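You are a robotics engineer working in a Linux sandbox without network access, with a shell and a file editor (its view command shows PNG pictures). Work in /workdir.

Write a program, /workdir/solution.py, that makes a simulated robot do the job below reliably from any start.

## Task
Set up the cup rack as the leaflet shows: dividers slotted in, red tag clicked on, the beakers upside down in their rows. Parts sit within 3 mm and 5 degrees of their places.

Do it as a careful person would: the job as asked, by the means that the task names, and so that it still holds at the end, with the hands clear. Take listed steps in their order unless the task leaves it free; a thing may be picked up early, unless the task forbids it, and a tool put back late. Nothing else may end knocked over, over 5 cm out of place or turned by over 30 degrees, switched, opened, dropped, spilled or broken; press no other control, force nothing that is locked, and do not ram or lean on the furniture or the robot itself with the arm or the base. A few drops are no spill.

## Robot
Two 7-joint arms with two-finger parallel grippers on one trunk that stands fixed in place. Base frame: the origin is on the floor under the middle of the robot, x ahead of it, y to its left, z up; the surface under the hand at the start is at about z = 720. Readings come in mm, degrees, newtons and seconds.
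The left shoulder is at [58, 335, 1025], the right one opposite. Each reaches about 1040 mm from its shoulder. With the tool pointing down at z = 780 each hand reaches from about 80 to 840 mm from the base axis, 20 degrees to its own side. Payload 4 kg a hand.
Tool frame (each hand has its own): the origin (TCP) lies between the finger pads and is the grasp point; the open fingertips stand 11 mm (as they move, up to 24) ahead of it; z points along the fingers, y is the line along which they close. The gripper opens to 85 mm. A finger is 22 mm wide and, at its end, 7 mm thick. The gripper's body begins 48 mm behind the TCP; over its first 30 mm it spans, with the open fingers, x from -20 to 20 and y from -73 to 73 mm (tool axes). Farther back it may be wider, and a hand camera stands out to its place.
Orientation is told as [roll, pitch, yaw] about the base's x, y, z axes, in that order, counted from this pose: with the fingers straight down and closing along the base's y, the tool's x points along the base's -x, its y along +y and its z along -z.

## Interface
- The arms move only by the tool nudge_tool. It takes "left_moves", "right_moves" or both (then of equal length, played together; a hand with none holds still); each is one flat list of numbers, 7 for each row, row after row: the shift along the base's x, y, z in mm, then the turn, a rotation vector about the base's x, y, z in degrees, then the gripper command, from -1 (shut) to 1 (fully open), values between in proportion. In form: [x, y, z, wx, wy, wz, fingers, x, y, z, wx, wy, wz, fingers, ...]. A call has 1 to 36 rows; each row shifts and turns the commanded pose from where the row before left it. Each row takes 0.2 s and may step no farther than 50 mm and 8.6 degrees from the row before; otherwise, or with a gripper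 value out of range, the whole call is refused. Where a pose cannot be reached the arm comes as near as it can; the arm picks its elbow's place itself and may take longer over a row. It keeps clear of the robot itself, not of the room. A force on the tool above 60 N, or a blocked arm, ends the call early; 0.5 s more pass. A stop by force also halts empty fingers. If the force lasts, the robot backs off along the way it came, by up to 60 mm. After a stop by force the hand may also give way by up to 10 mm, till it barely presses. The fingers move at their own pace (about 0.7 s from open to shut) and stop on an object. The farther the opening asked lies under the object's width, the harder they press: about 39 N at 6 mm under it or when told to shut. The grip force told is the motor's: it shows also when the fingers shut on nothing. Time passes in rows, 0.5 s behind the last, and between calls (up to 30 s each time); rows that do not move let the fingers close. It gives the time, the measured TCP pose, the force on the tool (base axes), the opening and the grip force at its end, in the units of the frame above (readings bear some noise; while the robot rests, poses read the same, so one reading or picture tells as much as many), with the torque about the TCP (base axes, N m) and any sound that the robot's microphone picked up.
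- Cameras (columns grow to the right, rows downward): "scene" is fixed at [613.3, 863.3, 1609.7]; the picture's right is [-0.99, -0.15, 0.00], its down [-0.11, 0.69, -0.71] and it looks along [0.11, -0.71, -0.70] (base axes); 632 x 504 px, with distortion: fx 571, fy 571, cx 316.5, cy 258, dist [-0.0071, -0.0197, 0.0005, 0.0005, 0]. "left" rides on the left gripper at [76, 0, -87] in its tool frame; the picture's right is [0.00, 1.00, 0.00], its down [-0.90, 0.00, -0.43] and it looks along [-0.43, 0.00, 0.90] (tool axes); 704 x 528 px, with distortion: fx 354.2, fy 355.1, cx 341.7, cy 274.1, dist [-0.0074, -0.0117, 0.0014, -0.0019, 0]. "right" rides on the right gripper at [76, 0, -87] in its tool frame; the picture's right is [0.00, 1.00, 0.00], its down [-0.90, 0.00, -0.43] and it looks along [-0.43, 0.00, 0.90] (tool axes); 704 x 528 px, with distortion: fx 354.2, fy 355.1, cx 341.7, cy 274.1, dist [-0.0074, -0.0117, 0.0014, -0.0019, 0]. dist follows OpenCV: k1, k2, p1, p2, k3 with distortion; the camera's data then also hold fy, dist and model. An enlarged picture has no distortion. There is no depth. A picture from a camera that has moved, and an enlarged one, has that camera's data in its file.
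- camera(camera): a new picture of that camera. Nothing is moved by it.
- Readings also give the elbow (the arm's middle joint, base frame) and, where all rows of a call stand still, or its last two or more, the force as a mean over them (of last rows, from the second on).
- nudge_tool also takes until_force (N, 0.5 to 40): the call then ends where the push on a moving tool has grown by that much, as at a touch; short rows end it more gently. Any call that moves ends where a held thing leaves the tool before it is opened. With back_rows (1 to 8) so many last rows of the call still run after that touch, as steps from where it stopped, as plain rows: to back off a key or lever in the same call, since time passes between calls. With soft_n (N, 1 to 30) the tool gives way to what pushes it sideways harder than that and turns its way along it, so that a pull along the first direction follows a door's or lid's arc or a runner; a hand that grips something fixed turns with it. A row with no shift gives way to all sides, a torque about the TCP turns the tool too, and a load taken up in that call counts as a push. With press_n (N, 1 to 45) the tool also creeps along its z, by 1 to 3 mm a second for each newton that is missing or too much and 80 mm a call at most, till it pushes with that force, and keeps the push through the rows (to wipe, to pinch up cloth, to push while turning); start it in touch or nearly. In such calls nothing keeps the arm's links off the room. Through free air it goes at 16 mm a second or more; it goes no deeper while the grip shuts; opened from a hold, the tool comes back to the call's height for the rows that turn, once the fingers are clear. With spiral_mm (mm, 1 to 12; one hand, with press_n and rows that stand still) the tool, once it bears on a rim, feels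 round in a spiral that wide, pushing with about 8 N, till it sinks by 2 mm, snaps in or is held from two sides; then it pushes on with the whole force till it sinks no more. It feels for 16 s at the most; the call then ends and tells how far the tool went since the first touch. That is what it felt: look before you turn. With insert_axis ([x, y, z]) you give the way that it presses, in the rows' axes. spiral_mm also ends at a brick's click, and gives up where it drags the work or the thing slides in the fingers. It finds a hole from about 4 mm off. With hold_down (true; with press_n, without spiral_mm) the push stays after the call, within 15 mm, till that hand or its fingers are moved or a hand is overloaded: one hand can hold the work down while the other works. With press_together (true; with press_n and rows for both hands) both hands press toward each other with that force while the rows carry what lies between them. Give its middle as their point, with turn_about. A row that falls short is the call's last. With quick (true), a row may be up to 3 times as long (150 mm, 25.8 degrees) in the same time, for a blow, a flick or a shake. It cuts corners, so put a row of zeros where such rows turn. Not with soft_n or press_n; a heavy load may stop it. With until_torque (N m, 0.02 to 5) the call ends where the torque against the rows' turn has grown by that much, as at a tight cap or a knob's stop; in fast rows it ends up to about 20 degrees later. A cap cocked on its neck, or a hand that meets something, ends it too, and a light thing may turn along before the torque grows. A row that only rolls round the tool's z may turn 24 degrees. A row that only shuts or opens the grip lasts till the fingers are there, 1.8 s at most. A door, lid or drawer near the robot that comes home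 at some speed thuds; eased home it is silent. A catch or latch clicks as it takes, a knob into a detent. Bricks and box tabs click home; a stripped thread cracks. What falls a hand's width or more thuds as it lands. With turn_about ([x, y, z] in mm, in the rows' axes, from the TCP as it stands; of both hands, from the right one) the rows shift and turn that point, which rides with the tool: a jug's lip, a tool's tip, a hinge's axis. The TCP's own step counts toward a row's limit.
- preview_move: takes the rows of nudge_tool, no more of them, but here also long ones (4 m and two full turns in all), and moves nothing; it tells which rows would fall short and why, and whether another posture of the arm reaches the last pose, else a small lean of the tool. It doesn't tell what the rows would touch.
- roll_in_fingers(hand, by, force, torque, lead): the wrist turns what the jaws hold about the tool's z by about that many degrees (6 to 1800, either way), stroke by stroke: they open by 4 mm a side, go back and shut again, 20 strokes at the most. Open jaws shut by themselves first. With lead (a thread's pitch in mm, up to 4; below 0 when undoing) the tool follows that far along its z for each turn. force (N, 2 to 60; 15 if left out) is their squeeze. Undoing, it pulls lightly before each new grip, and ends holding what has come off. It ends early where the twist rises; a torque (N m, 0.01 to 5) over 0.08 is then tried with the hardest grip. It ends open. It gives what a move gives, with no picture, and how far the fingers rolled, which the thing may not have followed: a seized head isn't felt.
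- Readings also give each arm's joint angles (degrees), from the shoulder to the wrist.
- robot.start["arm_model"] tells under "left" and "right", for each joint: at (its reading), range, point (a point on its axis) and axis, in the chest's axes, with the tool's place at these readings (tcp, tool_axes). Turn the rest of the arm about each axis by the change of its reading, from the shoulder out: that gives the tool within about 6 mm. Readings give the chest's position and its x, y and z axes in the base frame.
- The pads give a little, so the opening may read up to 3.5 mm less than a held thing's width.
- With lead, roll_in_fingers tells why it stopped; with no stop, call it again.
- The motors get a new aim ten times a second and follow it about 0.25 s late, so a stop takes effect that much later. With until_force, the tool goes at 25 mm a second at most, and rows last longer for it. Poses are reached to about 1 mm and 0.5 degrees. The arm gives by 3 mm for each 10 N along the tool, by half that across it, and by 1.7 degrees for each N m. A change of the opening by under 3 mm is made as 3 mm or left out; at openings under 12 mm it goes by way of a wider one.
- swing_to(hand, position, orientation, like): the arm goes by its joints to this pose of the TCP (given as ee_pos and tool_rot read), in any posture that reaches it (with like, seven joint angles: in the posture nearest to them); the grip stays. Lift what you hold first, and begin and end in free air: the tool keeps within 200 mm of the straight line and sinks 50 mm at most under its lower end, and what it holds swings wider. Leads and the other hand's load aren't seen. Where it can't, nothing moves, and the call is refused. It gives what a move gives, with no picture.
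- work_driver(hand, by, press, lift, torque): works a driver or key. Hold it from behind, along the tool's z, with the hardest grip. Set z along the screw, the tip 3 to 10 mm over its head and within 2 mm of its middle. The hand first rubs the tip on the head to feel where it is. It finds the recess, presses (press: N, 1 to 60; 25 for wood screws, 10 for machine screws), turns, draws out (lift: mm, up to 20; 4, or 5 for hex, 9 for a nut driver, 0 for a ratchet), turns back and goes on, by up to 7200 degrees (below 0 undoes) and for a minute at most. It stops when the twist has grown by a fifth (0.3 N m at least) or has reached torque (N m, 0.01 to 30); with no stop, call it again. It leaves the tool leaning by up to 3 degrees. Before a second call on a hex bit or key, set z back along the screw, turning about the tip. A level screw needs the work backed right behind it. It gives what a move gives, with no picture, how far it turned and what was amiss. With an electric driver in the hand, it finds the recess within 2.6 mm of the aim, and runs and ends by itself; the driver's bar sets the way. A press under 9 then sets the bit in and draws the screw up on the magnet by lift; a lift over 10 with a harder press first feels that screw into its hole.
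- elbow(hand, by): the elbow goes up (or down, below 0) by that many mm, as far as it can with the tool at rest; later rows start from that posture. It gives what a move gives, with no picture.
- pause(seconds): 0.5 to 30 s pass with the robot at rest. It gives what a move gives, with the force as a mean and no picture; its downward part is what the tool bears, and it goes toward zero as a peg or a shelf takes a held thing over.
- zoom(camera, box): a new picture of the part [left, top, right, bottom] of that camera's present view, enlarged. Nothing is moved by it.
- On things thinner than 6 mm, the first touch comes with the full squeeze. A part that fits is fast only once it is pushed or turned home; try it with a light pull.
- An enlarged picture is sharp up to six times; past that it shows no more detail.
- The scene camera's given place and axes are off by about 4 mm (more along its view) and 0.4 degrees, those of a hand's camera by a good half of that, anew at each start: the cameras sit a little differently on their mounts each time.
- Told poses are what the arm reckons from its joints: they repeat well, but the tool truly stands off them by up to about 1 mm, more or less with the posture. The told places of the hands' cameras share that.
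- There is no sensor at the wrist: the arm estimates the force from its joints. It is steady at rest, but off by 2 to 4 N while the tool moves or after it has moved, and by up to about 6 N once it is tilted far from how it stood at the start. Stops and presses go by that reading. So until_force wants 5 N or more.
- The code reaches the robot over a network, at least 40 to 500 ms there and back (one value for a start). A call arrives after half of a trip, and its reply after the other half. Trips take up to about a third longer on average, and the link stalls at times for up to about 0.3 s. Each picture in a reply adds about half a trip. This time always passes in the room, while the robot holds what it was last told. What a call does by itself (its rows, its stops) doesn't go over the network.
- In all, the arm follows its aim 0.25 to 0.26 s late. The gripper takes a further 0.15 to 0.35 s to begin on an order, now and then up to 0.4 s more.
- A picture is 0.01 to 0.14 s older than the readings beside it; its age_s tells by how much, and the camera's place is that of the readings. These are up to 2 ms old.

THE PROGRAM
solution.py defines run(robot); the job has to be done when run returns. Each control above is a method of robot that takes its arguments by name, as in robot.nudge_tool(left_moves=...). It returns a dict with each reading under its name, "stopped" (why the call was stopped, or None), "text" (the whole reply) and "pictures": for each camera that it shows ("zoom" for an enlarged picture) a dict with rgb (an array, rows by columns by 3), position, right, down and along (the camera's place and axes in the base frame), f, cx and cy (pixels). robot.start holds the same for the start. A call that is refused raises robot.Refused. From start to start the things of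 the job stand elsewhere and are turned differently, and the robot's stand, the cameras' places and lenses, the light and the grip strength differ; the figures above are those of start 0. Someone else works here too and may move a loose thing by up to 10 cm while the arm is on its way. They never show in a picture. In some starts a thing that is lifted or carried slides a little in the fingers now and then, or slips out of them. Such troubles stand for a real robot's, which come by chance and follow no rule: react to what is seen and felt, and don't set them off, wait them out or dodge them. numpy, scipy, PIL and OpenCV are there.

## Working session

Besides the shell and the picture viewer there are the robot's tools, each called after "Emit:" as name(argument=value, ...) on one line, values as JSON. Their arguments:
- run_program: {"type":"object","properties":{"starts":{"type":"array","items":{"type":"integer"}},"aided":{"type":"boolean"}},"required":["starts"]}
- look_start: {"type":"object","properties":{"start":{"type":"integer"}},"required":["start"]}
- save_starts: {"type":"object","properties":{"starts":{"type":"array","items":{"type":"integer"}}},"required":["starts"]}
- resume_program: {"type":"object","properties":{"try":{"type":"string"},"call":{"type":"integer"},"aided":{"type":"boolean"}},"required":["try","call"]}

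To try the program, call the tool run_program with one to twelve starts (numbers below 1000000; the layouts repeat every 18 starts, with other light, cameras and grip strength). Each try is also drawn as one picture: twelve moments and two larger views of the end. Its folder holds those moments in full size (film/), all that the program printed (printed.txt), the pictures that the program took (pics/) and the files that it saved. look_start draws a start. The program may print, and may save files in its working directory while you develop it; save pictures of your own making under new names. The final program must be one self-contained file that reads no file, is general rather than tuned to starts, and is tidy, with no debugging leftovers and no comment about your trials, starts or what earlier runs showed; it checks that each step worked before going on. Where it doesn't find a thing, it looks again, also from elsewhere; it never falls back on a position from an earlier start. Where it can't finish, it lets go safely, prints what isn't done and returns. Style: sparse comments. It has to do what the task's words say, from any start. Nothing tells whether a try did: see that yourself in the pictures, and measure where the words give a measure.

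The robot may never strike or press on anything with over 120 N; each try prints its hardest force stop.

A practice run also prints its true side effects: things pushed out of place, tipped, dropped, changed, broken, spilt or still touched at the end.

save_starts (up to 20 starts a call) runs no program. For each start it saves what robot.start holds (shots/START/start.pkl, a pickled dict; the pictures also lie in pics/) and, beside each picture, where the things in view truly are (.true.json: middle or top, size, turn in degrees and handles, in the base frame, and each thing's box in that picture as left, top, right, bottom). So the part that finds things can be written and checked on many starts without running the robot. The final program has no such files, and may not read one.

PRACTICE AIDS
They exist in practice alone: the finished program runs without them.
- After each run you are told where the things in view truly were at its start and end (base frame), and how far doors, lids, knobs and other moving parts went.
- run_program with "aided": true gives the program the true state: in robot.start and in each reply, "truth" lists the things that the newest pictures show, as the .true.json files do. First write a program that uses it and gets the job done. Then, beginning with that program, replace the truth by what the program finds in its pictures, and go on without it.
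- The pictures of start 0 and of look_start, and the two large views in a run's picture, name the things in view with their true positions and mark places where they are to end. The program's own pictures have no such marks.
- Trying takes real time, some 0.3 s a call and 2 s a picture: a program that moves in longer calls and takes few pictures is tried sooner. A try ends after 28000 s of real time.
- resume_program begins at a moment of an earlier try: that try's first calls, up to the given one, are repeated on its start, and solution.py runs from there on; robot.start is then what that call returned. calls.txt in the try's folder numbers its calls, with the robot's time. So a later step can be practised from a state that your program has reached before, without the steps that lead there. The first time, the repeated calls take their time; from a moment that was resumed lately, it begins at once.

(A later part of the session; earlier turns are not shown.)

```bash
cd /workdir; wc -l dev/src/*.py dev/*.py; cat dev/src/a_geom.py dev/src/b_model.py
```

```text
   122 dev/src/a_geom.py
   219 dev/src/b_model.py
   158 dev/src/c_view.py
   221 dev/src/d_find.py
   183 dev/src/e_plan.py
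   137 dev/src/f_body.py
   167 dev/src/g_survey.py
   104 dev/src/h_grasp.py
   275 dev/src/i_job.py
    17 dev/acc.py
    52 dev/base.py
    11 dev/build.py
    24 dev/e1.py
    38 dev/e2.py
    17 dev/e3.py
    27 dev/e4.py
     3 dev/ed.py
    38 dev/lib.py
    13 dev/mont.py
    24 dev/mv.py
    16 dev/rect.py
    21 dev/rep.py
    41 dev/sim.py
    28 dev/t_ik.py
    19 dev/t_pad.py
    39 dev/x_all.py
    38 dev/x_dbg.py
    11 dev/x_div.py
    13 dev/x_survey.py
    27 dev/x_tag.py
    26 dev/x_tag2.py
  2129 total
"""Sets up the cup rack as its leaflet shows: dividers, red tag, then the beakers row by row.

Poses are 4x4 matrices in the base frame; lengths are in mm and angles in degrees.
"""
import functools
import itertools
from dataclasses import dataclass, replace

import cv2
import numpy as np
from scipy import ndimage
from scipy.spatial import ConvexHull
from scipy.spatial.transform import Rotation

TABLE = 720.0
SIDES = ("left", "right")
X, Y, Z = np.eye(3)
np.set_printoptions(suppress=True, precision=1, linewidth=250)  #DBG
def log(*a): print(*a, flush=True, file=open('log.txt', 'a'))  #DBG
def keep(body, view): view.n = body.calls; return view  #DBG
def sounds(reply): return " ".join(l for l in reply["text"].splitlines() if "sound" in l.lower() or "heard" in l.lower())  #DBG
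def show(p): return f"{p[:3, 3].round(2).tolist()} ypr {Rotation.from_matrix(p[:3, :3]).as_euler('ZYX', degrees=True).round(2).tolist()}"  #DBG


# ---------------------------------------------------------------- geometry

def frame(place=(0, 0, 0), turn=(0, 0, 0)):
    pose = np.eye(4)
    pose[:3, :3] = cv2.Rodrigues(np.radians(np.asarray(turn, float)))[0]
    pose[:3, 3] = place
    return pose


def apply(pose, points):
    return np.asarray(points, float) @ pose[:3, :3].T + pose[:3, 3]


def local(pose, points):
    return (np.asarray(points, float) - pose[:3, 3]) @ pose[:3, :3]


def inverse(pose):
    return np.linalg.inv(pose)


def raised(pose, height):
    return frame(height * Z) @ pose


def placed_at(pose, place):
    return frame(np.asarray(place) - pose[:3, 3]) @ pose


def unit(v):
    return v / np.maximum(np.linalg.norm(v, axis=-1, keepdims=True), 1e-9)


def heading(v):
    return np.degrees(np.arctan2(v[1], v[0]))


def step_between(a, b):
    """Shift and rotation vector, in the base axes, that lead from pose a to pose b."""
    turn = Rotation.from_matrix(b[..., :3, :3] @ np.swapaxes(a[..., :3, :3], -1, -2))
    return b[..., :3, 3] - a[..., :3, 3], turn.as_rotvec(degrees=True)


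def apart(a, b):
    return tuple(np.linalg.norm(v) for v in step_between(a, b))


def grid(*ranges):
    return np.stack(np.meshgrid(*ranges, indexing="ij"), -1).reshape(-1, len(ranges))


@dataclass(eq=False)
class Solid:
    """A box, or with a taper the cone inside it."""
    pose: np.ndarray
    half: np.ndarray
    taper: float = 0.0

    def distance(self, points):
        p = local(self.pose, points)
        if self.taper:
            radius = self.half[0] - self.taper * np.clip(p[..., 2] + self.half[2], 0, 2 * self.half[2])
            d = np.stack([np.hypot(p[..., 0], p[..., 1]) - radius, abs(p[..., 2]) - self.half[2]], -1)
        else:
            d = abs(p) - self.half
        return np.linalg.norm(np.maximum(d, 0), axis=-1) + np.minimum(d.max(-1), 0)

    def hides(self, eye, points, margin=0.0):
        start, end = local(self.pose, eye), local(self.pose, points)
        half, way = self.half + margin, end - start + 1e-9
        a, b = (-half - start) / way, (half - start) / way
        enter, leave = np.minimum(a, b).max(-1), np.maximum(a, b).min(-1)
        return (enter < leave) & (enter < 0.995) & (leave > 0)

    def skin(self, spacing):
        p = grid(*[np.linspace(-h, h, int(np.ceil(2 * h / spacing)) + 1) for h in self.half])
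        p = p[(abs(p) > self.half - 1e-6).any(1)]
        if self.taper:
            radius = self.half[0] - self.taper * (p[:, 2:] + self.half[2])
            p[:, :2] *= np.minimum(1, radius / np.maximum(np.hypot(p[:, :1], p[:, 1:2]), 1e-6))
        return apply(self.pose, p)


def block(pose, xs, ys, zs):
    ends = np.array([xs, ys, zs], float)
    return Solid(pose @ frame(ends.mean(1)), abs(ends[:, 1] - ends[:, 0]) / 2)


def clearance(points, solids):
    return np.min([s.distance(points) for s in solids], axis=0)


def hidden(eye, points, solids, margin=0.0):
    mask = np.zeros(len(points), bool)
    for s in solids:
        mask |= s.hides(eye, points, margin)
    return mask


# ---------------------------------------------------------------- the things

# The rack's frame lies under its middle: x along the rows, y from the tag's side to the back.
RACK_HALF, RACK_WALL, RACK_FLOOR, RACK_RIM = np.array([142.5, 108.0]), 6.0, 8.0, 54.0
MESH = (RACK_HALF - RACK_WALL) / [12, 9]
PITCH = 69.0
TONGUE = np.array([100.0, -117.0])
LEDGE, LEDGE_TOP, TONGUE_TOP = np.array([100.0, -116.5]), 34.0, 49.0
TRAY_HALF, TRAY_FLOOR, TRAY_RIM = np.array([150.0, 115.0]), 6.0, 17.0
RING = (15.5, 18.7)
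ROWS = ("brown", "green", "white")
DIVIDERS = ("long", "short")
# A part's frame lies in its middle, with z up as it sits in the rack.
HALF = {"long": (135.5, 1.5, 21), "short": (101, 1.5, 21), "tag": (15, 6, 15), **dict.fromkeys(ROWS, (28, 28, 37))}
TAPER = 0.085


@dataclass(eq=False)
class Part:
    kind: str
    pose: np.ndarray

    @property
    def half(self):
        return np.array(HALF[self.kind], float)

    @property
    def place(self):
        return self.pose[:3, 3]

    def solid(self, pose=None):
        return Solid(self.pose if pose is None else pose, self.half, TAPER if self.kind in ROWS else 0.0)


@dataclass(eq=False)
class Seat:
    """Where a part belongs, in the rack's frame."""
    name: str
    kind: str
    pose: np.ndarray
    filled: bool = False


def seats():
    level = RACK_FLOOR + 21
    for name, row in (("back", 0.5), ("front", -0.5)):
        yield Seat(f"{name} long divider", "long", frame((0, row * PITCH, level)))
    for name, column in (("right", 1), ("middle", 0), ("left", -1)):
        yield Seat(f"{name} short divider", "short", frame((column * PITCH, 0, level), 90 * Z))
    yield Seat("red tag", "tag", frame((*TONGUE, LEDGE_TOP + 15)))
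    for row, colour in enumerate(ROWS):
        for column in range(4):
            place = ((column - 1.5) * PITCH, (1 - row) * PITCH, RACK_FLOOR + 37)
            yield Seat(f"{colour} beaker {column + 1}", colour, frame(place))


def rim_solids(pose, half, wall, height):
    (a, b), (c, d) = half, half - wall
    spans = [((-a, a), (k * d, k * b)) for k in (-1, 1)] + [((k * c, k * a), (-b, b)) for k in (-1, 1)]
    return [block(pose, xs, ys, (0, height)) for xs, ys in spans]


def rack_solids(pose):
    return rim_solids(pose, RACK_HALF, RACK_WALL, RACK_RIM) + [
        block(pose, *(LEDGE[:, None] + [[-18, 18], [-8.5, 8.5]]), (LEDGE_TOP - 4, LEDGE_TOP)),
        block(pose, *(TONGUE[:, None] + [[-11, 11], [-2, 2]]), (LEDGE_TOP, TONGUE_TOP)),
        block(pose, (-RACK_HALF[0], RACK_HALF[0]), (-RACK_HALF[1], RACK_HALF[1]), (0, RACK_FLOOR))]


def tray_solids(pose):
    return rim_solids(pose, TRAY_HALF + 1, 10.0, TRAY_RIM) + [Solid(raised(pose, 3), np.r_[TRAY_HALF, 3])]


# ---------------------------------------------------------------- the robot's shape and kinematics

CAMERA = np.array([76.0, 0.0, -87.0])
CAMERA_LEAN = 25.5
WRIST = 309.5
FULL_OPENING = 85.0
TOOL_DOWN = np.diag([-1.0, 1.0, -1.0])


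def tool_pose(place, towards, tilt):
    """The tool with its camera on the side `towards` and its fingers leaning that way by `tilt`."""
    return frame(place, towards * Z) @ frame(turn=-tilt * Y) @ frame(turn=180 * X)


def fingertip(opening):
    return float(np.interp(opening, [25, 40, 55, 70, 85], [24.5, 23, 20.5, 16.5, 11]))


def jaw_solids(pose, opening):
    w, tip = opening / 2, fingertip(opening)
    solids = [block(pose, (-20, 20), (-40, 40), (-92, -48))]
    for k in (-1, 1):
        solids += [block(pose, (-11, 11), (k * w, k * (w + 7)), (tip - 38, tip)),
                   block(pose, (-11, 11), (k * (w + 7), k * (w + 13)), (tip - 40, tip - 6)),
                   block(pose, (-15, 15), (k * w, k * (w + 32)), (tip - 60, tip - 42)),
                   block(pose, (-19, 19), (k * w / 2, k * (64 + w / 4)), (-92, tip - 60))]
    return solids


def hand_solids(pose, opening):
    return jaw_solids(pose, opening) + [
        block(pose, (-38, 38), (-38, 38), (-200, -92)), block(pose, (-55, -28), (-18, 18), (-123, -82)),
        block(pose, (64, 102), (-20, 20), (-118, -82)), block(pose, (38, 83), (-50, 50), (-178, -130))]


HAND_BEADS = np.array([[0, 0, 0, 26], [0, 40, -55, 36], [0, -40, -55, 36], [0, 0, -120, 52], [82, 0, -100, 27],
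                       [58, 25, -155, 33], [58, -25, -155, 33], [0, 0, -185, 42], [0, 0, -245, 44]], float)
UPPER_ARM, FOREARM = np.array([0.35, 0.6, 0.8, 1.0]), np.array([0.25, 0.5, 0.75, 1.0])
BEAD_RADII = np.r_[np.full(4, 50.0), np.full(4, 47.0), HAND_BEADS[:, 3]]
TRUNK = [block(np.eye(4), (-150, 90), (-70, 70), (0, 1700)), block(np.eye(4), (-150, 150), (-450, 450), (0, 760))]


class Arm:
    """One arm's kinematics, for many postures at once, and its latest readings."""

    def __init__(self, side, start):
        model, chest = start["arm_model"][side], np.array(start["chest position"], float)
        self.side = side
        self.zero, self.limits = np.array(model["at"], float), np.array(model["range"], float)
        self.pivots, self.axes = np.array(model["point"]) + chest, unit(np.array(model["axis"], float))
        self.tool = frame(np.array(model["tcp"]) + chest)
        self.tool[:3, :3] = Rotation.from_matrix(np.array(model["tool_axes"]).T).as_matrix()
        self.shoulder = self.pivots[1]
        self.lens, self.camera_error, self.camera_errors = None, np.zeros(3), []
        self.hanging = 0.0
        self.read(start)
        self.aim, self.opening = self.pose, self.width

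    def read(self, reply):
        if f"{self.side}_ee_pos" in reply:
            self.pose = frame(reply[f"{self.side}_ee_pos"])
            self.pose[:3, :3] = Rotation.from_euler("xyz", reply[f"{self.side}_tool_rot"], degrees=True).as_matrix() @ TOOL_DOWN
            self.joints = np.array(reply[f"{self.side}_joint angles"], float)
            self.width = reply[f"{self.side}_gripper_width"]
            self.force = np.array(reply[f"{self.side}_ft_force"], float)

    def chain(self, joints):
        """Tool poses, joint points and joint axes for rows of joint angles."""
        angle = np.radians(joints - self.zero)[..., None, None]
        turn, shift = np.tile(np.eye(3), (len(joints), 1, 1)), np.zeros((len(joints), 3))
        points, axes = [], []
        for i, (pivot, axis) in enumerate(zip(self.pivots, self.axes)):
            points.append(turn @ pivot + shift)
            axes.append(turn @ axis)
            cross = np.cross(np.eye(3), axis)
            turn = turn @ (np.eye(3) + np.sin(angle[:, i]) * cross + (1 - np.cos(angle[:, i])) * cross @ cross)
            shift = points[-1] - turn @ pivot
        pose = np.tile(np.eye(4), (len(joints), 1, 1))
        pose[:, :3, :3], pose[:, :3, 3] = turn @ self.tool[:3, :3], turn @ self.tool[:3, 3] + shift
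        return pose, np.stack(points, 1), np.stack(axes, 1)

    def solve(self, joints, goals, rounds):
        """Least joint motion towards the goals, as the arm itself moves; gives the joints and what is left."""
        for _ in range(rounds):
            pose, points, axes = self.chain(joints)
            shift, turn = step_between(pose, goals)
            miss = np.c_[shift, 300 * np.radians(turn)]
            jacobian = np.concatenate([np.cross(axes, pose[:, None, :3, 3] - points), 300 * axes], 2)
            normal = jacobian.transpose(0, 2, 1) @ jacobian + 100 * np.eye(6)
            move = np.degrees(jacobian @ np.linalg.solve(normal, miss[..., None]))[..., 0]
            joints = joints + move / np.maximum(1, abs(move).max(1, keepdims=True) / 20)
        return joints, np.linalg.norm(miss, axis=1)

    def trace(self, joints, paths):
        """Joint angles along straight runs between the poses of each path, and whether it stays in reach."""
        track, reached = [joints], np.ones(len(joints), bool)
        for k in range(paths.shape[1] - 1):
            shift, turn = step_between(paths[:, k], paths[:, k + 1])
            count = int(max(np.linalg.norm(shift, axis=1).max() / 35, np.linalg.norm(turn, axis=1).max() / 10)) + 1
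            for t in np.arange(1, count + 1) / count:
                goals = paths[:, k].copy()
                goals[:, :3, 3] += t * shift
                goals[:, :3, :3] = Rotation.from_rotvec(t * turn, degrees=True).as_matrix() @ goals[:, :3, :3]
                joints, miss = self.solve(joints, goals, 3)
                reached &= miss < 3
                track.append(joints)
        return np.stack(track, 1), reached

    def postures(self, goals):
        """Several postures for each goal: (goals, postures, joints) and which of them reach it."""
        seeds = np.array([[0, 40, swivel, 70, roll, bend, 0] for swivel in (-60, -25, 0, 25, 60)
                          for roll, bend in ((0, 45), (90, 45), (-90, 45), (0, -30))], float)
        joints, goals = np.tile(seeds, (len(goals), 1)), np.repeat(goals, len(seeds), 0)
        _, points, _ = self.chain(joints)
        wanted = goals[:, :3, 3] - WRIST * goals[:, :3, 2] - self.shoulder
        joints[:, 0] = (heading(wanted.T) - heading((points[:, 5] - self.shoulder).T)) * self.axes[0, 2]
        joints, miss = self.solve(joints, goals, 25)
        return ((joints + 180) % 360 - 180).reshape(-1, len(seeds), 7), miss.reshape(-1, len(seeds)) < 1

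    def slack(self, joints):
        """Degrees to the nearest end of a joint's range."""
        return np.minimum(joints - self.limits[:, 0], self.limits[:, 1] - joints).min(-1)

    def beads(self, joints):
        """Middles of the balls that stand for the arm, for rows of joint angles."""
        pose, points, _ = self.chain(np.atleast_2d(joints))
        shoulder, elbow, wrist = (points[:, None, i] for i in (1, 3, 5))
        hand = HAND_BEADS[:, :3] @ pose[:, :3, :3].transpose(0, 2, 1) + pose[:, None, :3, 3]
        return np.concatenate([shoulder + (elbow - shoulder) * UPPER_ARM[:, None],
                               elbow + (wrist - elbow) * FOREARM[:, None], hand], 1)

    @property
    def now(self):
        return self.beads(self.joints)

    def solids(self):
        links = [Solid(frame(p), np.full(3, 0.9 * r)) for p, r in zip(self.now[0], BEAD_RADII)]
        return hand_solids(self.pose, self.width) + links[:8] + links[-2:]


def bead_gaps(a, b):
    """Gaps between each ball of one track and the nearest ball of another."""
    d = np.linalg.norm(a[:, :, None] - b.reshape(-1, 3), axis=-1) - np.tile(BEAD_RADII, len(b))
    return d.min(-1) - BEAD_RADII
```

```bash
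cd /workdir; cat dev/src/c_view.py dev/src/d_find.py
```

```text
# ---------------------------------------------------------------- pictures

class View:
    """A picture with its camera."""

    def __init__(self, picture, shift=0.0, screens=()):
        self.rgb = np.asarray(picture["rgb"], np.float32)[..., :3]
        self.eye = np.asarray(picture["position"], float) + shift
        u, _, v = np.linalg.svd(np.array([picture[k] for k in ("right", "down", "along")], float).T)
        self.axes = u @ v
        self.focal = np.array([picture["f"], picture.get("fy", picture["f"])], float)
        self.middle = np.array([picture["cx"], picture["cy"]], float)
        self.dist = np.array(picture.get("dist", np.zeros(5)), float)
        self.size = np.array(self.rgb.shape[1::-1])
        self.screens = list(screens)
        self.layers = {}

    def shift(self, by):
        self.eye, self.axes = apply(by, self.eye), by[:3, :3] @ self.axes

    def project(self, points):
        c = (np.asarray(points, float) - self.eye) @ self.axes
        x, y = np.moveaxis(np.clip(c[..., :2] / np.maximum(c[..., 2:], 1.0), -1.6, 1.6), -1, 0)
        k1, k2, p1, p2 = self.dist[:4]
        r = x * x + y * y
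        g = 1 + k1 * r + k2 * r * r
        bent = [x * g + 2 * p1 * x * y + p2 * (r + 2 * x * x), y * g + p1 * (r + 2 * y * y) + 2 * p2 * x * y]
        return np.stack(bent, -1) * self.focal + self.middle

    def rays(self, pixels):
        xy = ((np.asarray(pixels, float) - self.middle) / self.focal).reshape(-1, 1, 2)
        xy = cv2.undistortPoints(xy, np.eye(3), self.dist).reshape(-1, 2)
        return np.c_[xy, np.ones(len(xy))] @ self.axes.T

    def on_level(self, pixels, z):
        rays = self.rays(pixels)
        return self.eye + rays * (z - self.eye[2]) / np.minimum(rays[:, 2:], -0.05)

    def scale(self, points):
        """Pixels per mm at these points."""
        return self.focal[0] / np.maximum((np.asarray(points) - self.eye) @ self.axes[:, 2], 1.0)

    def shows(self, points, screens=(), margin=1.0):
        uv = self.project(points)
        inside = ((uv > 3) & (uv < self.size - 4)).all(-1)
        return inside & ~hidden(self.eye, points, self.screens + list(screens), margin)

    def layer(self, name):
        if name not in self.layers:
            r, g, b = np.moveaxis(cv2.GaussianBlur(self.rgb, (0, 0), 0.7), -1, 0)
            self.layers[name] = LAYERS[name](r, g, b).astype(np.float32)
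        return self.layers[name]

    def read(self, name, pixels):
        uv = np.moveaxis(np.asarray(pixels), -1, 0)
        return ndimage.map_coordinates(self.layer(name), uv[::-1], order=1, mode="nearest")

    def flat(self, name, pose, half, step):
        """The layer as it lies in the pose's xy plane: index 0 runs along its x, index 1 along its y."""
        xs, ys = (np.arange(-h, h + step / 2, step) for h in half)
        points = apply(pose, grid(xs, ys, [0.0])).reshape(len(xs), len(ys), 3)
        uv = self.project(points).astype(np.float32)
        return cv2.remap(self.layer(name), uv[..., 0], uv[..., 1], cv2.INTER_LINEAR), points


LAYERS = {
    "light": lambda r, g, b: (r + g + b) / 3,
    "r": lambda r, g, b: r,
    "b": lambda r, g, b: b,
    "log": lambda r, g, b: 60 * np.log((r + g + b) / 3 + 12),
    "blue": lambda r, g, b: b - r,
    "red": lambda r, g, b: 200 * (r - g) / (r + g + 30),
    "brown ring": lambda r, g, b: g,
    "green ring": lambda r, g, b: r,
    "white ring": lambda r, g, b: 255 * (r - b) / (r + 10),
    "is blue": lambda r, g, b: (b - r > 0.22 * (b + r) + 8) & (b > 1.15 * g),
    "is red": lambda r, g, b: (r - g > 0.13 * (r + g) + 12) & (g - b < 0.21 * (r - b)),
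    "is green": lambda r, g, b: (g > 1.2 * r + 5) & (g > 1.15 * b + 5),
}


@dataclass
class Edges:
    """Points of a model with the direction of the edge there and the side where the layer falls off."""
    points: np.ndarray
    along: np.ndarray
    out: np.ndarray
    layer: str
    contrast: float
    weight: float = 1.0

    def only(self, mask):
        return Edges(self.points[mask], self.along[mask], self.out[mask], self.layer, self.contrast, self.weight)


def edge_lines(lines, spacing, layer, contrast, weight=1.0):
    rows = []
    for a, b, out in lines:
        a, b = np.array(a, float), np.array(b, float)
        n = max(1, round(np.linalg.norm(b - a) / spacing))
        rows += [(a + (b - a) * (i + 0.5) / n, unit(b - a), out) for i in range(n)]
    return Edges(*np.array(rows, float).reshape(-1, 3, 3).transpose(1, 0, 2), layer, contrast, weight)


def snap(view, edges, pose, reach):
    """Image normals of the edges, how far along them the picture's edges lie, and which were found."""
    points = apply(pose, edges.points)
    uv = view.project(points)
    tangent = unit(view.project(points + 0.1 * edges.along @ pose[:3, :3].T) - uv)
    normal = tangent[:, ::-1] * [1, -1]
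    normal *= np.sign(((view.project(points + 0.1 * edges.out @ pose[:3, :3].T) - uv) * normal).sum(1))[:, None]
    limit = np.maximum(reach * view.scale(points), 2.0)
    ticks = np.arange(-np.ceil(limit.max()) - 1, np.ceil(limit.max()) + 1.1, 0.5)
    line = uv[:, None] + ticks[:, None] * normal[:, None]
    profile = np.mean([view.read(edges.layer, line + k * tangent[:, None]) for k in (-1.5, 0, 1.5)], axis=0)
    fall = -ndimage.gaussian_filter1d(profile, 1.6, axis=1, order=1, mode="nearest") * 2
    near = np.abs(ticks) / limit[:, None]
    best = np.argmax(np.where(near <= 1, fall * (1 - 0.4 * near ** 2), -np.inf), axis=1)
    best = np.clip(best, 1, len(ticks) - 2)
    before, peak, after = (fall[np.arange(len(best)), best + k] for k in (-1, 0, 1))
    offset = ticks[best] + 0.5 * np.clip((after - before) / (2 * (2 * peak - before - after) + 1e-6), -1, 1)
    return normal, offset, (peak > edges.contrast) & (peak >= np.maximum(before, after) * 0.97)


def fit(sight, pose, freedom, reaches):
    """Moves a model onto the edges in one or more views.

    sight(pose) lists (view, edges); freedom is the expected error along and about the pose's own axes.
    Gives the new pose and the share of the edge points that bear it out.
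    """
    start, prior, share = pose, 1 / np.maximum(np.array(freedom, float), 1e-3), 0.0
    for reach in reaches:
        rows, misses, spreads, weights, total = [], [], [], [], 0
        for view, edges in sight(pose):
            if not len(edges.points):
                continue
            normal, offset, found = snap(view, edges, pose, reach)
            points = apply(pose, edges.points)
            uv = view.project(points)
            moved = [view.project(apply(pose @ frame(*np.split(0.01 * e, 2)), edges.points)) for e in np.eye(6)]
            rows.append(np.stack([((m - uv) * normal).sum(1) * 100 for m in moved], 1)[found])
            misses.append(offset[found])
            spreads.append(np.maximum(0.3 * reach * view.scale(points), 0.7)[found])
            weights.append(np.full(found.sum(), edges.weight))
            total += len(points)
        if not sum(map(len, misses)):
            return pose, 0.0
        rows, misses, spreads, weights = map(np.concatenate, (rows, misses, spreads, weights))
        drift = np.concatenate(step_between(np.eye(4), inverse(start) @ pose))
        move = np.zeros(6)
        for widen in (3, 2, 1, 1, 1):
            w = weights / spreads ** 2 / (1 + ((misses - rows @ move) / (widen * spreads)) ** 2) ** 2
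            move = np.linalg.solve(rows.T * w @ rows + np.diag(prior ** 2), rows.T * w @ misses - prior ** 2 * drift)
        pose = pose @ frame(move[:3], move[3:])
        share = (abs(misses - rows @ move) < 2 * spreads).sum() / total
    return pose, share


# ---------------------------------------------------------------- finding things

def rectangle(middle, half, z, sign=1):
    (x, y), (a, b) = middle, half
    return ([((x - a, y + k * b, z), (x + a, y + k * b, z), sign * k * Y) for k in (-1, 1)] +
            [((x + k * a, y - b, z), (x + k * a, y + b, z), sign * k * X) for k in (-1, 1)])


def mesh_lines():
    for i, j, k in itertools.product(range(-11, 12), range(-8, 9), (-1, 1)):
        x, y = MESH * [i, j]
        if (i + j) % 2:
            yield (x + 1.5 * k, y, RACK_FLOOR), (x + 1.5 * k, y + MESH[1], RACK_FLOOR), k * X
        else:
            yield (x, y + 1.5 * k, RACK_FLOOR), (x + MESH[0], y + 1.5 * k, RACK_FLOOR), k * Y


RIM_EDGES = edge_lines(rectangle((0, 0), RACK_HALF, RACK_RIM) +
                       rectangle((0, 0), RACK_HALF - RACK_WALL, RACK_RIM, -1), 4, "log", 1.0)
MESH_EDGES = edge_lines(mesh_lines(), 12, "log", 2.0, 0.3)
LEDGE_EDGES = edge_lines(rectangle(LEDGE, (18, 8.5), LEDGE_TOP) + rectangle(TONGUE, (9.5, 2), TONGUE_TOP), 2, "log", 1.0)


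def camera_error(view, tool, width):
    """How far the hand's camera sits from its told place, in the tool's axes, by the grey sides of the pads."""
    lines = []
    for k in (-1, 1):
        inner, outer = k * (width / 2 + 1.4), k * (width / 2 + 6.7)
        lines += [((11, inner, -22), (11, inner, 4), -k * Y), ((11, outer, -22), (11, outer, -2), k * Y),
                  ((11, inner + k, -26.3), (11, outer - k, -26.3), -Z)]
    edges = edge_lines(lines, 1, "log", 1.5)
    seen, share = fit(lambda _: [(view, edges)], tool, (4, 4, 4, 0, 0, 0), (6, 4, 2, 1, 0.6))
    return -local(tool, seen[:3, 3]) if share > 0.5 else None


def contrast(view, edges, poses):
    """How well the edges stand out at each of the poses."""
    width = max(1.0, 1.5 / view.scale(poses[0][:3, 3]))
    inner, outer = (np.array([view.project(apply(p, edges.points + k * width * edges.out)) for p in poses]) for k in (-1, 1))
    fall = view.read(edges.layer, inner) - view.read(edges.layer, outer)
    return np.tanh(fall / (8 * edges.contrast)).mean(1)


def blobs(view, layer, z):
    """Area in mm2 and outline on the level z of each patch of a colour, the largest first."""
    outlines, _ = cv2.findContours(view.layer(layer).astype(np.uint8), cv2.RETR_EXTERNAL, cv2.CHAIN_APPROX_NONE)
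    found = [view.on_level(c[:, 0], z) for c in outlines if cv2.contourArea(c) > 12]
    return sorted(((cv2.contourArea(p[:, :2].astype(np.float32)), p) for p in found), key=lambda b: -b[0])


def fit_rack(view, pose, screens=(), freedom=(5, 5, 3, 0.3, 0.3, 2), reaches=(4, 2.5, 1.5, 1)):
    def sight(at):
        solids = rack_solids(at)[:-1] + list(screens)
        return [(view, e.only(view.shows(apply(at, e.points + 0.6 * Z), solids, 0))) for e in (RIM_EDGES, MESH_EDGES, LEDGE_EDGES)]
    return fit(sight, pose, freedom, reaches)


def find_rack(view):
    """The rack by the mesh of its floor, then by its rim; None where it is not in the view."""
    below = view.on_level([view.middle], TABLE + RACK_FLOOR)[0]
    image, _ = view.flat("log", frame(below), (300, 300), 1.5)
    spectrum = abs(np.fft.fft2((image - image.mean()) * np.outer(*map(np.hanning, image.shape)), (1024, 1024)))
    yaws = np.arange(0, 90, 0.25)

    def strength(angles):
        ring = np.array([np.cos(np.radians(angles)), np.sin(np.radians(angles))]) * 1024 * 1.5 / MESH.mean()
        return np.max([ndimage.map_coordinates(spectrum, ring * k % 1024, order=1) for k in np.arange(0.97, 1.03, 0.004)], 0)

    yaw = yaws[np.argmax(strength(yaws) * strength(yaws + 90))]
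    image, points = view.flat("log", frame(below, yaw * Z), (360, 360), 1.5)
    wave = np.exp(2j * np.pi * np.arange(len(image)) * 1.5 / MESH.mean())
    image = image - ndimage.gaussian_filter(image, 4)
    mesh = np.minimum(*[abs(ndimage.gaussian_filter(image * w, 5)) for w in (wave[:, None], wave[None])])
    tries = []
    for quarter, size in enumerate((RACK_HALF, RACK_HALF[::-1])):
        cover = ndimage.uniform_filter(np.sqrt(mesh), ((size - RACK_WALL) * 2 / 1.5).astype(int), mode="constant")
        middle = points[np.unravel_index(cover.argmax(), cover.shape)] - RACK_FLOOR * Z
        guess = frame(middle, (yaw + 90 * quarter) * Z)
        if guess[:2, 1] @ middle[:2] < 0:
            guess = guess @ frame(turn=180 * Z)
        poses = [guess @ frame(d) for d in grid(np.arange(-30, 31, 2), np.arange(-30, 31, 2), [0])]
        rim = RIM_EDGES.only(view.shows(apply(guess, RIM_EDGES.points)))
        if len(rim.points) > 200:
            tries.append(fit_rack(view, poses[np.argmax(contrast(view, rim, poses))]))
    pose, share = max(tries, key=lambda t: t[1], default=(None, 0))
    return pose if share > 0.6 else None


def corners(kind):
    half = np.array(HALF[kind], float)
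    signs = grid((-1, 1), (-1, 1), (-1, 1))
    if kind in DIVIDERS:
        return np.vstack([signs * (half - 3 * axis) for axis in (X, Z)])
    rounding = np.where(signs[:, 2:] > 0, 0.9, 0.4)
    return np.vstack([signs * (half - rounding * (1 - axis)) for axis in (X, Y, Z)])


def outline(view, kind, pose):
    """The edges that bound a divider or the tag in this view."""
    points = corners(kind)
    hull = points[ConvexHull(view.project(apply(pose, points))).vertices]
    eye, lines = local(pose, view.eye), []
    for a, b in zip(hull, np.roll(hull, -1, 0)):
        out = unit(np.cross(b - a, a - eye))
        if np.linalg.norm(b - a) > 2.5:
            lines.append((a + 0.6 * unit(b - a), b - 0.6 * unit(b - a), out * np.sign(out @ a)))
    if kind == "tag":
        return edge_lines(lines, 1.0, "red", 2.5)
    ends, sides = ([line for line in lines if (np.linalg.norm(line[1] - line[0]) > 50) == long] for long in (False, True))
    a, b = edge_lines(ends, 0.7, "blue", 3.0), edge_lines(sides, 4.0, "blue", 3.0)
    return Edges(np.r_[a.points, b.points], np.r_[a.along, b.along], np.r_[a.out, b.out], "blue", 3.0)


def ring_edges(colour):
    angle = np.radians(np.arange(0, 360, 7.5))
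    out = np.c_[np.cos(angle), np.sin(angle), 0 * angle]
    return Edges(np.r_[out * RING[0], out * RING[1]] + 37 * Z, np.tile(np.cross(Z, out), (2, 1)), np.r_[-out, out], f"{colour} ring", 1.2)


def fit_part(views, part, freedom, reaches, screens=()):
    def sight(pose):
        seen = [(v, ring_edges(part.kind) if part.kind in ROWS else outline(v, part.kind, pose)) for v in views]
        return [(v, e.only(v.shows(apply(pose, e.points), screens))) for v, e in seen]
    return fit(sight, part.pose, freedom, reaches)


def find_dividers(view, z):
    """Dividers that stand on edge, by their bright top at the level z."""
    below = frame(view.on_level([view.middle], z)[0])
    light, points = view.flat("b", below, (330, 330), 1.0)
    blue = cv2.morphologyEx(view.flat("blue", below, (330, 330), 1.0)[0], cv2.MORPH_TOPHAT, np.ones((41, 41))) > 22
    ridge = cv2.morphologyEx(light, cv2.MORPH_TOPHAT, cv2.getStructuringElement(cv2.MORPH_ELLIPSE, (9, 9)))
    spots = points[blue & (ridge > 0.12 * light) & (ridge > 10)][:, :2]
    angle = np.radians(np.arange(0, 180, 0.5))
    normals, found = np.c_[np.cos(angle), np.sin(angle)], []
    for _ in range(10):
        if len(spots) < 150:
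            break
        across = (spots - below[:2, 3]) @ normals.T
        votes = np.array([np.convolve(np.bincount((a + 500).astype(int), minlength=1000), [1, 1, 1], "same") for a in across.T])
        k, offset = np.unravel_index(votes.argmax(), votes.shape)
        near = abs(across[:, k] + 499.5 - offset)
        line, spots = spots[near < 2.5], spots[near > 5]
        way = np.linalg.svd(line - line.mean(0), full_matrices=False)[2][0]
        along = np.sort((line - line.mean(0)) @ way)
        run = max(np.split(along, np.flatnonzero(np.diff(along) > 15) + 1), key=len)
        for kind in DIVIDERS:
            part = Part(kind, frame((*line.mean(0) + way * (run[0] + run[-1]) / 2, z - 21), heading(way) * Z))
            beyond = apply(part.pose, grid((-part.half[0] - 12, part.half[0] + 12), [0], [21]))
            if abs(np.ptp(run) - 2 * part.half[0] + 3) < 12 and view.shows(beyond).all():
                found.append(part)
    return found


def beaker_colour(view, top):
    angle = np.radians(np.arange(0, 360, 15))
    u, v = np.clip(view.project(top + 12 * np.c_[np.cos(angle), np.sin(angle), 0 * angle]), 0, view.size - 1).astype(int).T
    r, g, b = np.median(view.rgb[v, u], axis=0)
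    if g > 1.12 * r and g > 1.1 * b:
        return "green"
    if r > 1.25 * g and g > b:
        return "brown"
    return "white" if min(r, g, b) > max(70, 0.68 * max(r, g, b)) else None


def find_beakers(view, z):
    """Beakers that stand upside down, by the bare ring of their foot at the level z."""
    below, found = frame(view.on_level([view.middle], z)[0]), []
    for colour in ROWS:
        image, points = view.flat(f"{colour} ring", below, (260, 260), 1.0)

        def around(radius, angle):
            shift = np.float32([[1, 0, radius * np.cos(angle)], [0, 1, radius * np.sin(angle)]])
            return cv2.warpAffine(image, shift, image.shape[::-1])

        steps = [around(17.1, a) - np.maximum(around(13.5, a), around(20.6, a)) for a in np.radians(np.arange(0, 360, 22.5))]
        score = np.sort(steps, axis=0)[4]
        for top in points[(score == ndimage.maximum_filter(score, 25)) & (score > 2.5)]:
            if beaker_colour(view, top) == colour:
                part = Part(colour, frame(top - 37 * Z))
                part.pose, share = fit_part([view], part, (3, 3, 3, 0, 0, 0), (2, 1.5, 1))
                if share > 0.6:
                    found.append(part)
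    return found


def find_tags(view):
    """Places of red patches that are about as large as the tag."""
    patches = [b for b in blobs(view, "is red", TABLE + 10) if 300 < b[0] < 3000]
    return [(p.min(0) + p.max(0)) / 2 for _, p in sorted(patches, key=lambda b: abs(np.log(b[0] / 1100)))]



def find_flat_tag(view, near, level):
    """The tag that lies on the level near a place, with its mouth still unknown."""
    patches = [p for area, p in blobs(view, "is red", level + 6) if 600 < area < 2000]
    if not patches:
        return None
    patch = min(patches, key=lambda p: np.linalg.norm(p.mean(0) - near))
    middle, _, yaw = cv2.minAreaRect(patch[:, :2].astype(np.float32))
    part = Part("tag", frame((*middle, level + 6), yaw * Z) @ frame(turn=90 * X))
    part.pose, share = fit_part([view], part, (3, 0.05, 3, 0, 5, 0), (3, 2, 2))
    log("  flat tag", show(part.pose), share)  #DBG
    return part if share > 0.6 else None


def mouth_signs(view, faces, screens):
    """How much speaks for each of the tag's four turns: the seam on its top and the dark of its mouth."""
    seams, shades = [], []
    for pose in faces:
        eye = local(pose, view.eye)
        top = apply(pose, grid(np.arange(-11, 11.1, 0.25), [6 * np.sign(eye[1])], np.arange(-1, 7.05, 0.1)))
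        profile = view.read("light", view.project(top)).reshape(-1, 81).mean(0)
        seams.append(abs(ndimage.gaussian_filter1d(profile, 1.5) - ndimage.gaussian_filter1d(profile, 6))[28:53].max())
        slot, lips = (apply(pose, grid(np.arange(-8, 9), np.sign(eye[1]) * np.array(ys), [-15.1])) for ys in ([0.5, 1.5], [3.6, 4.2]))
        visible = unit(eye + 15 * Z)[2] < -0.2 and view.shows(slot, screens, 0).mean() > 0.7
        slot, lips = (np.median(view.read("r", view.project(p))) for p in (slot, lips))
        shades.append(max(0.0, 0.8 - slot / lips) * visible)
    log("  seams", np.array(seams), "shades", np.array(shades))  #DBG
    return np.log(np.array(seams) + 0.1) + 6 * np.array(shades)
```

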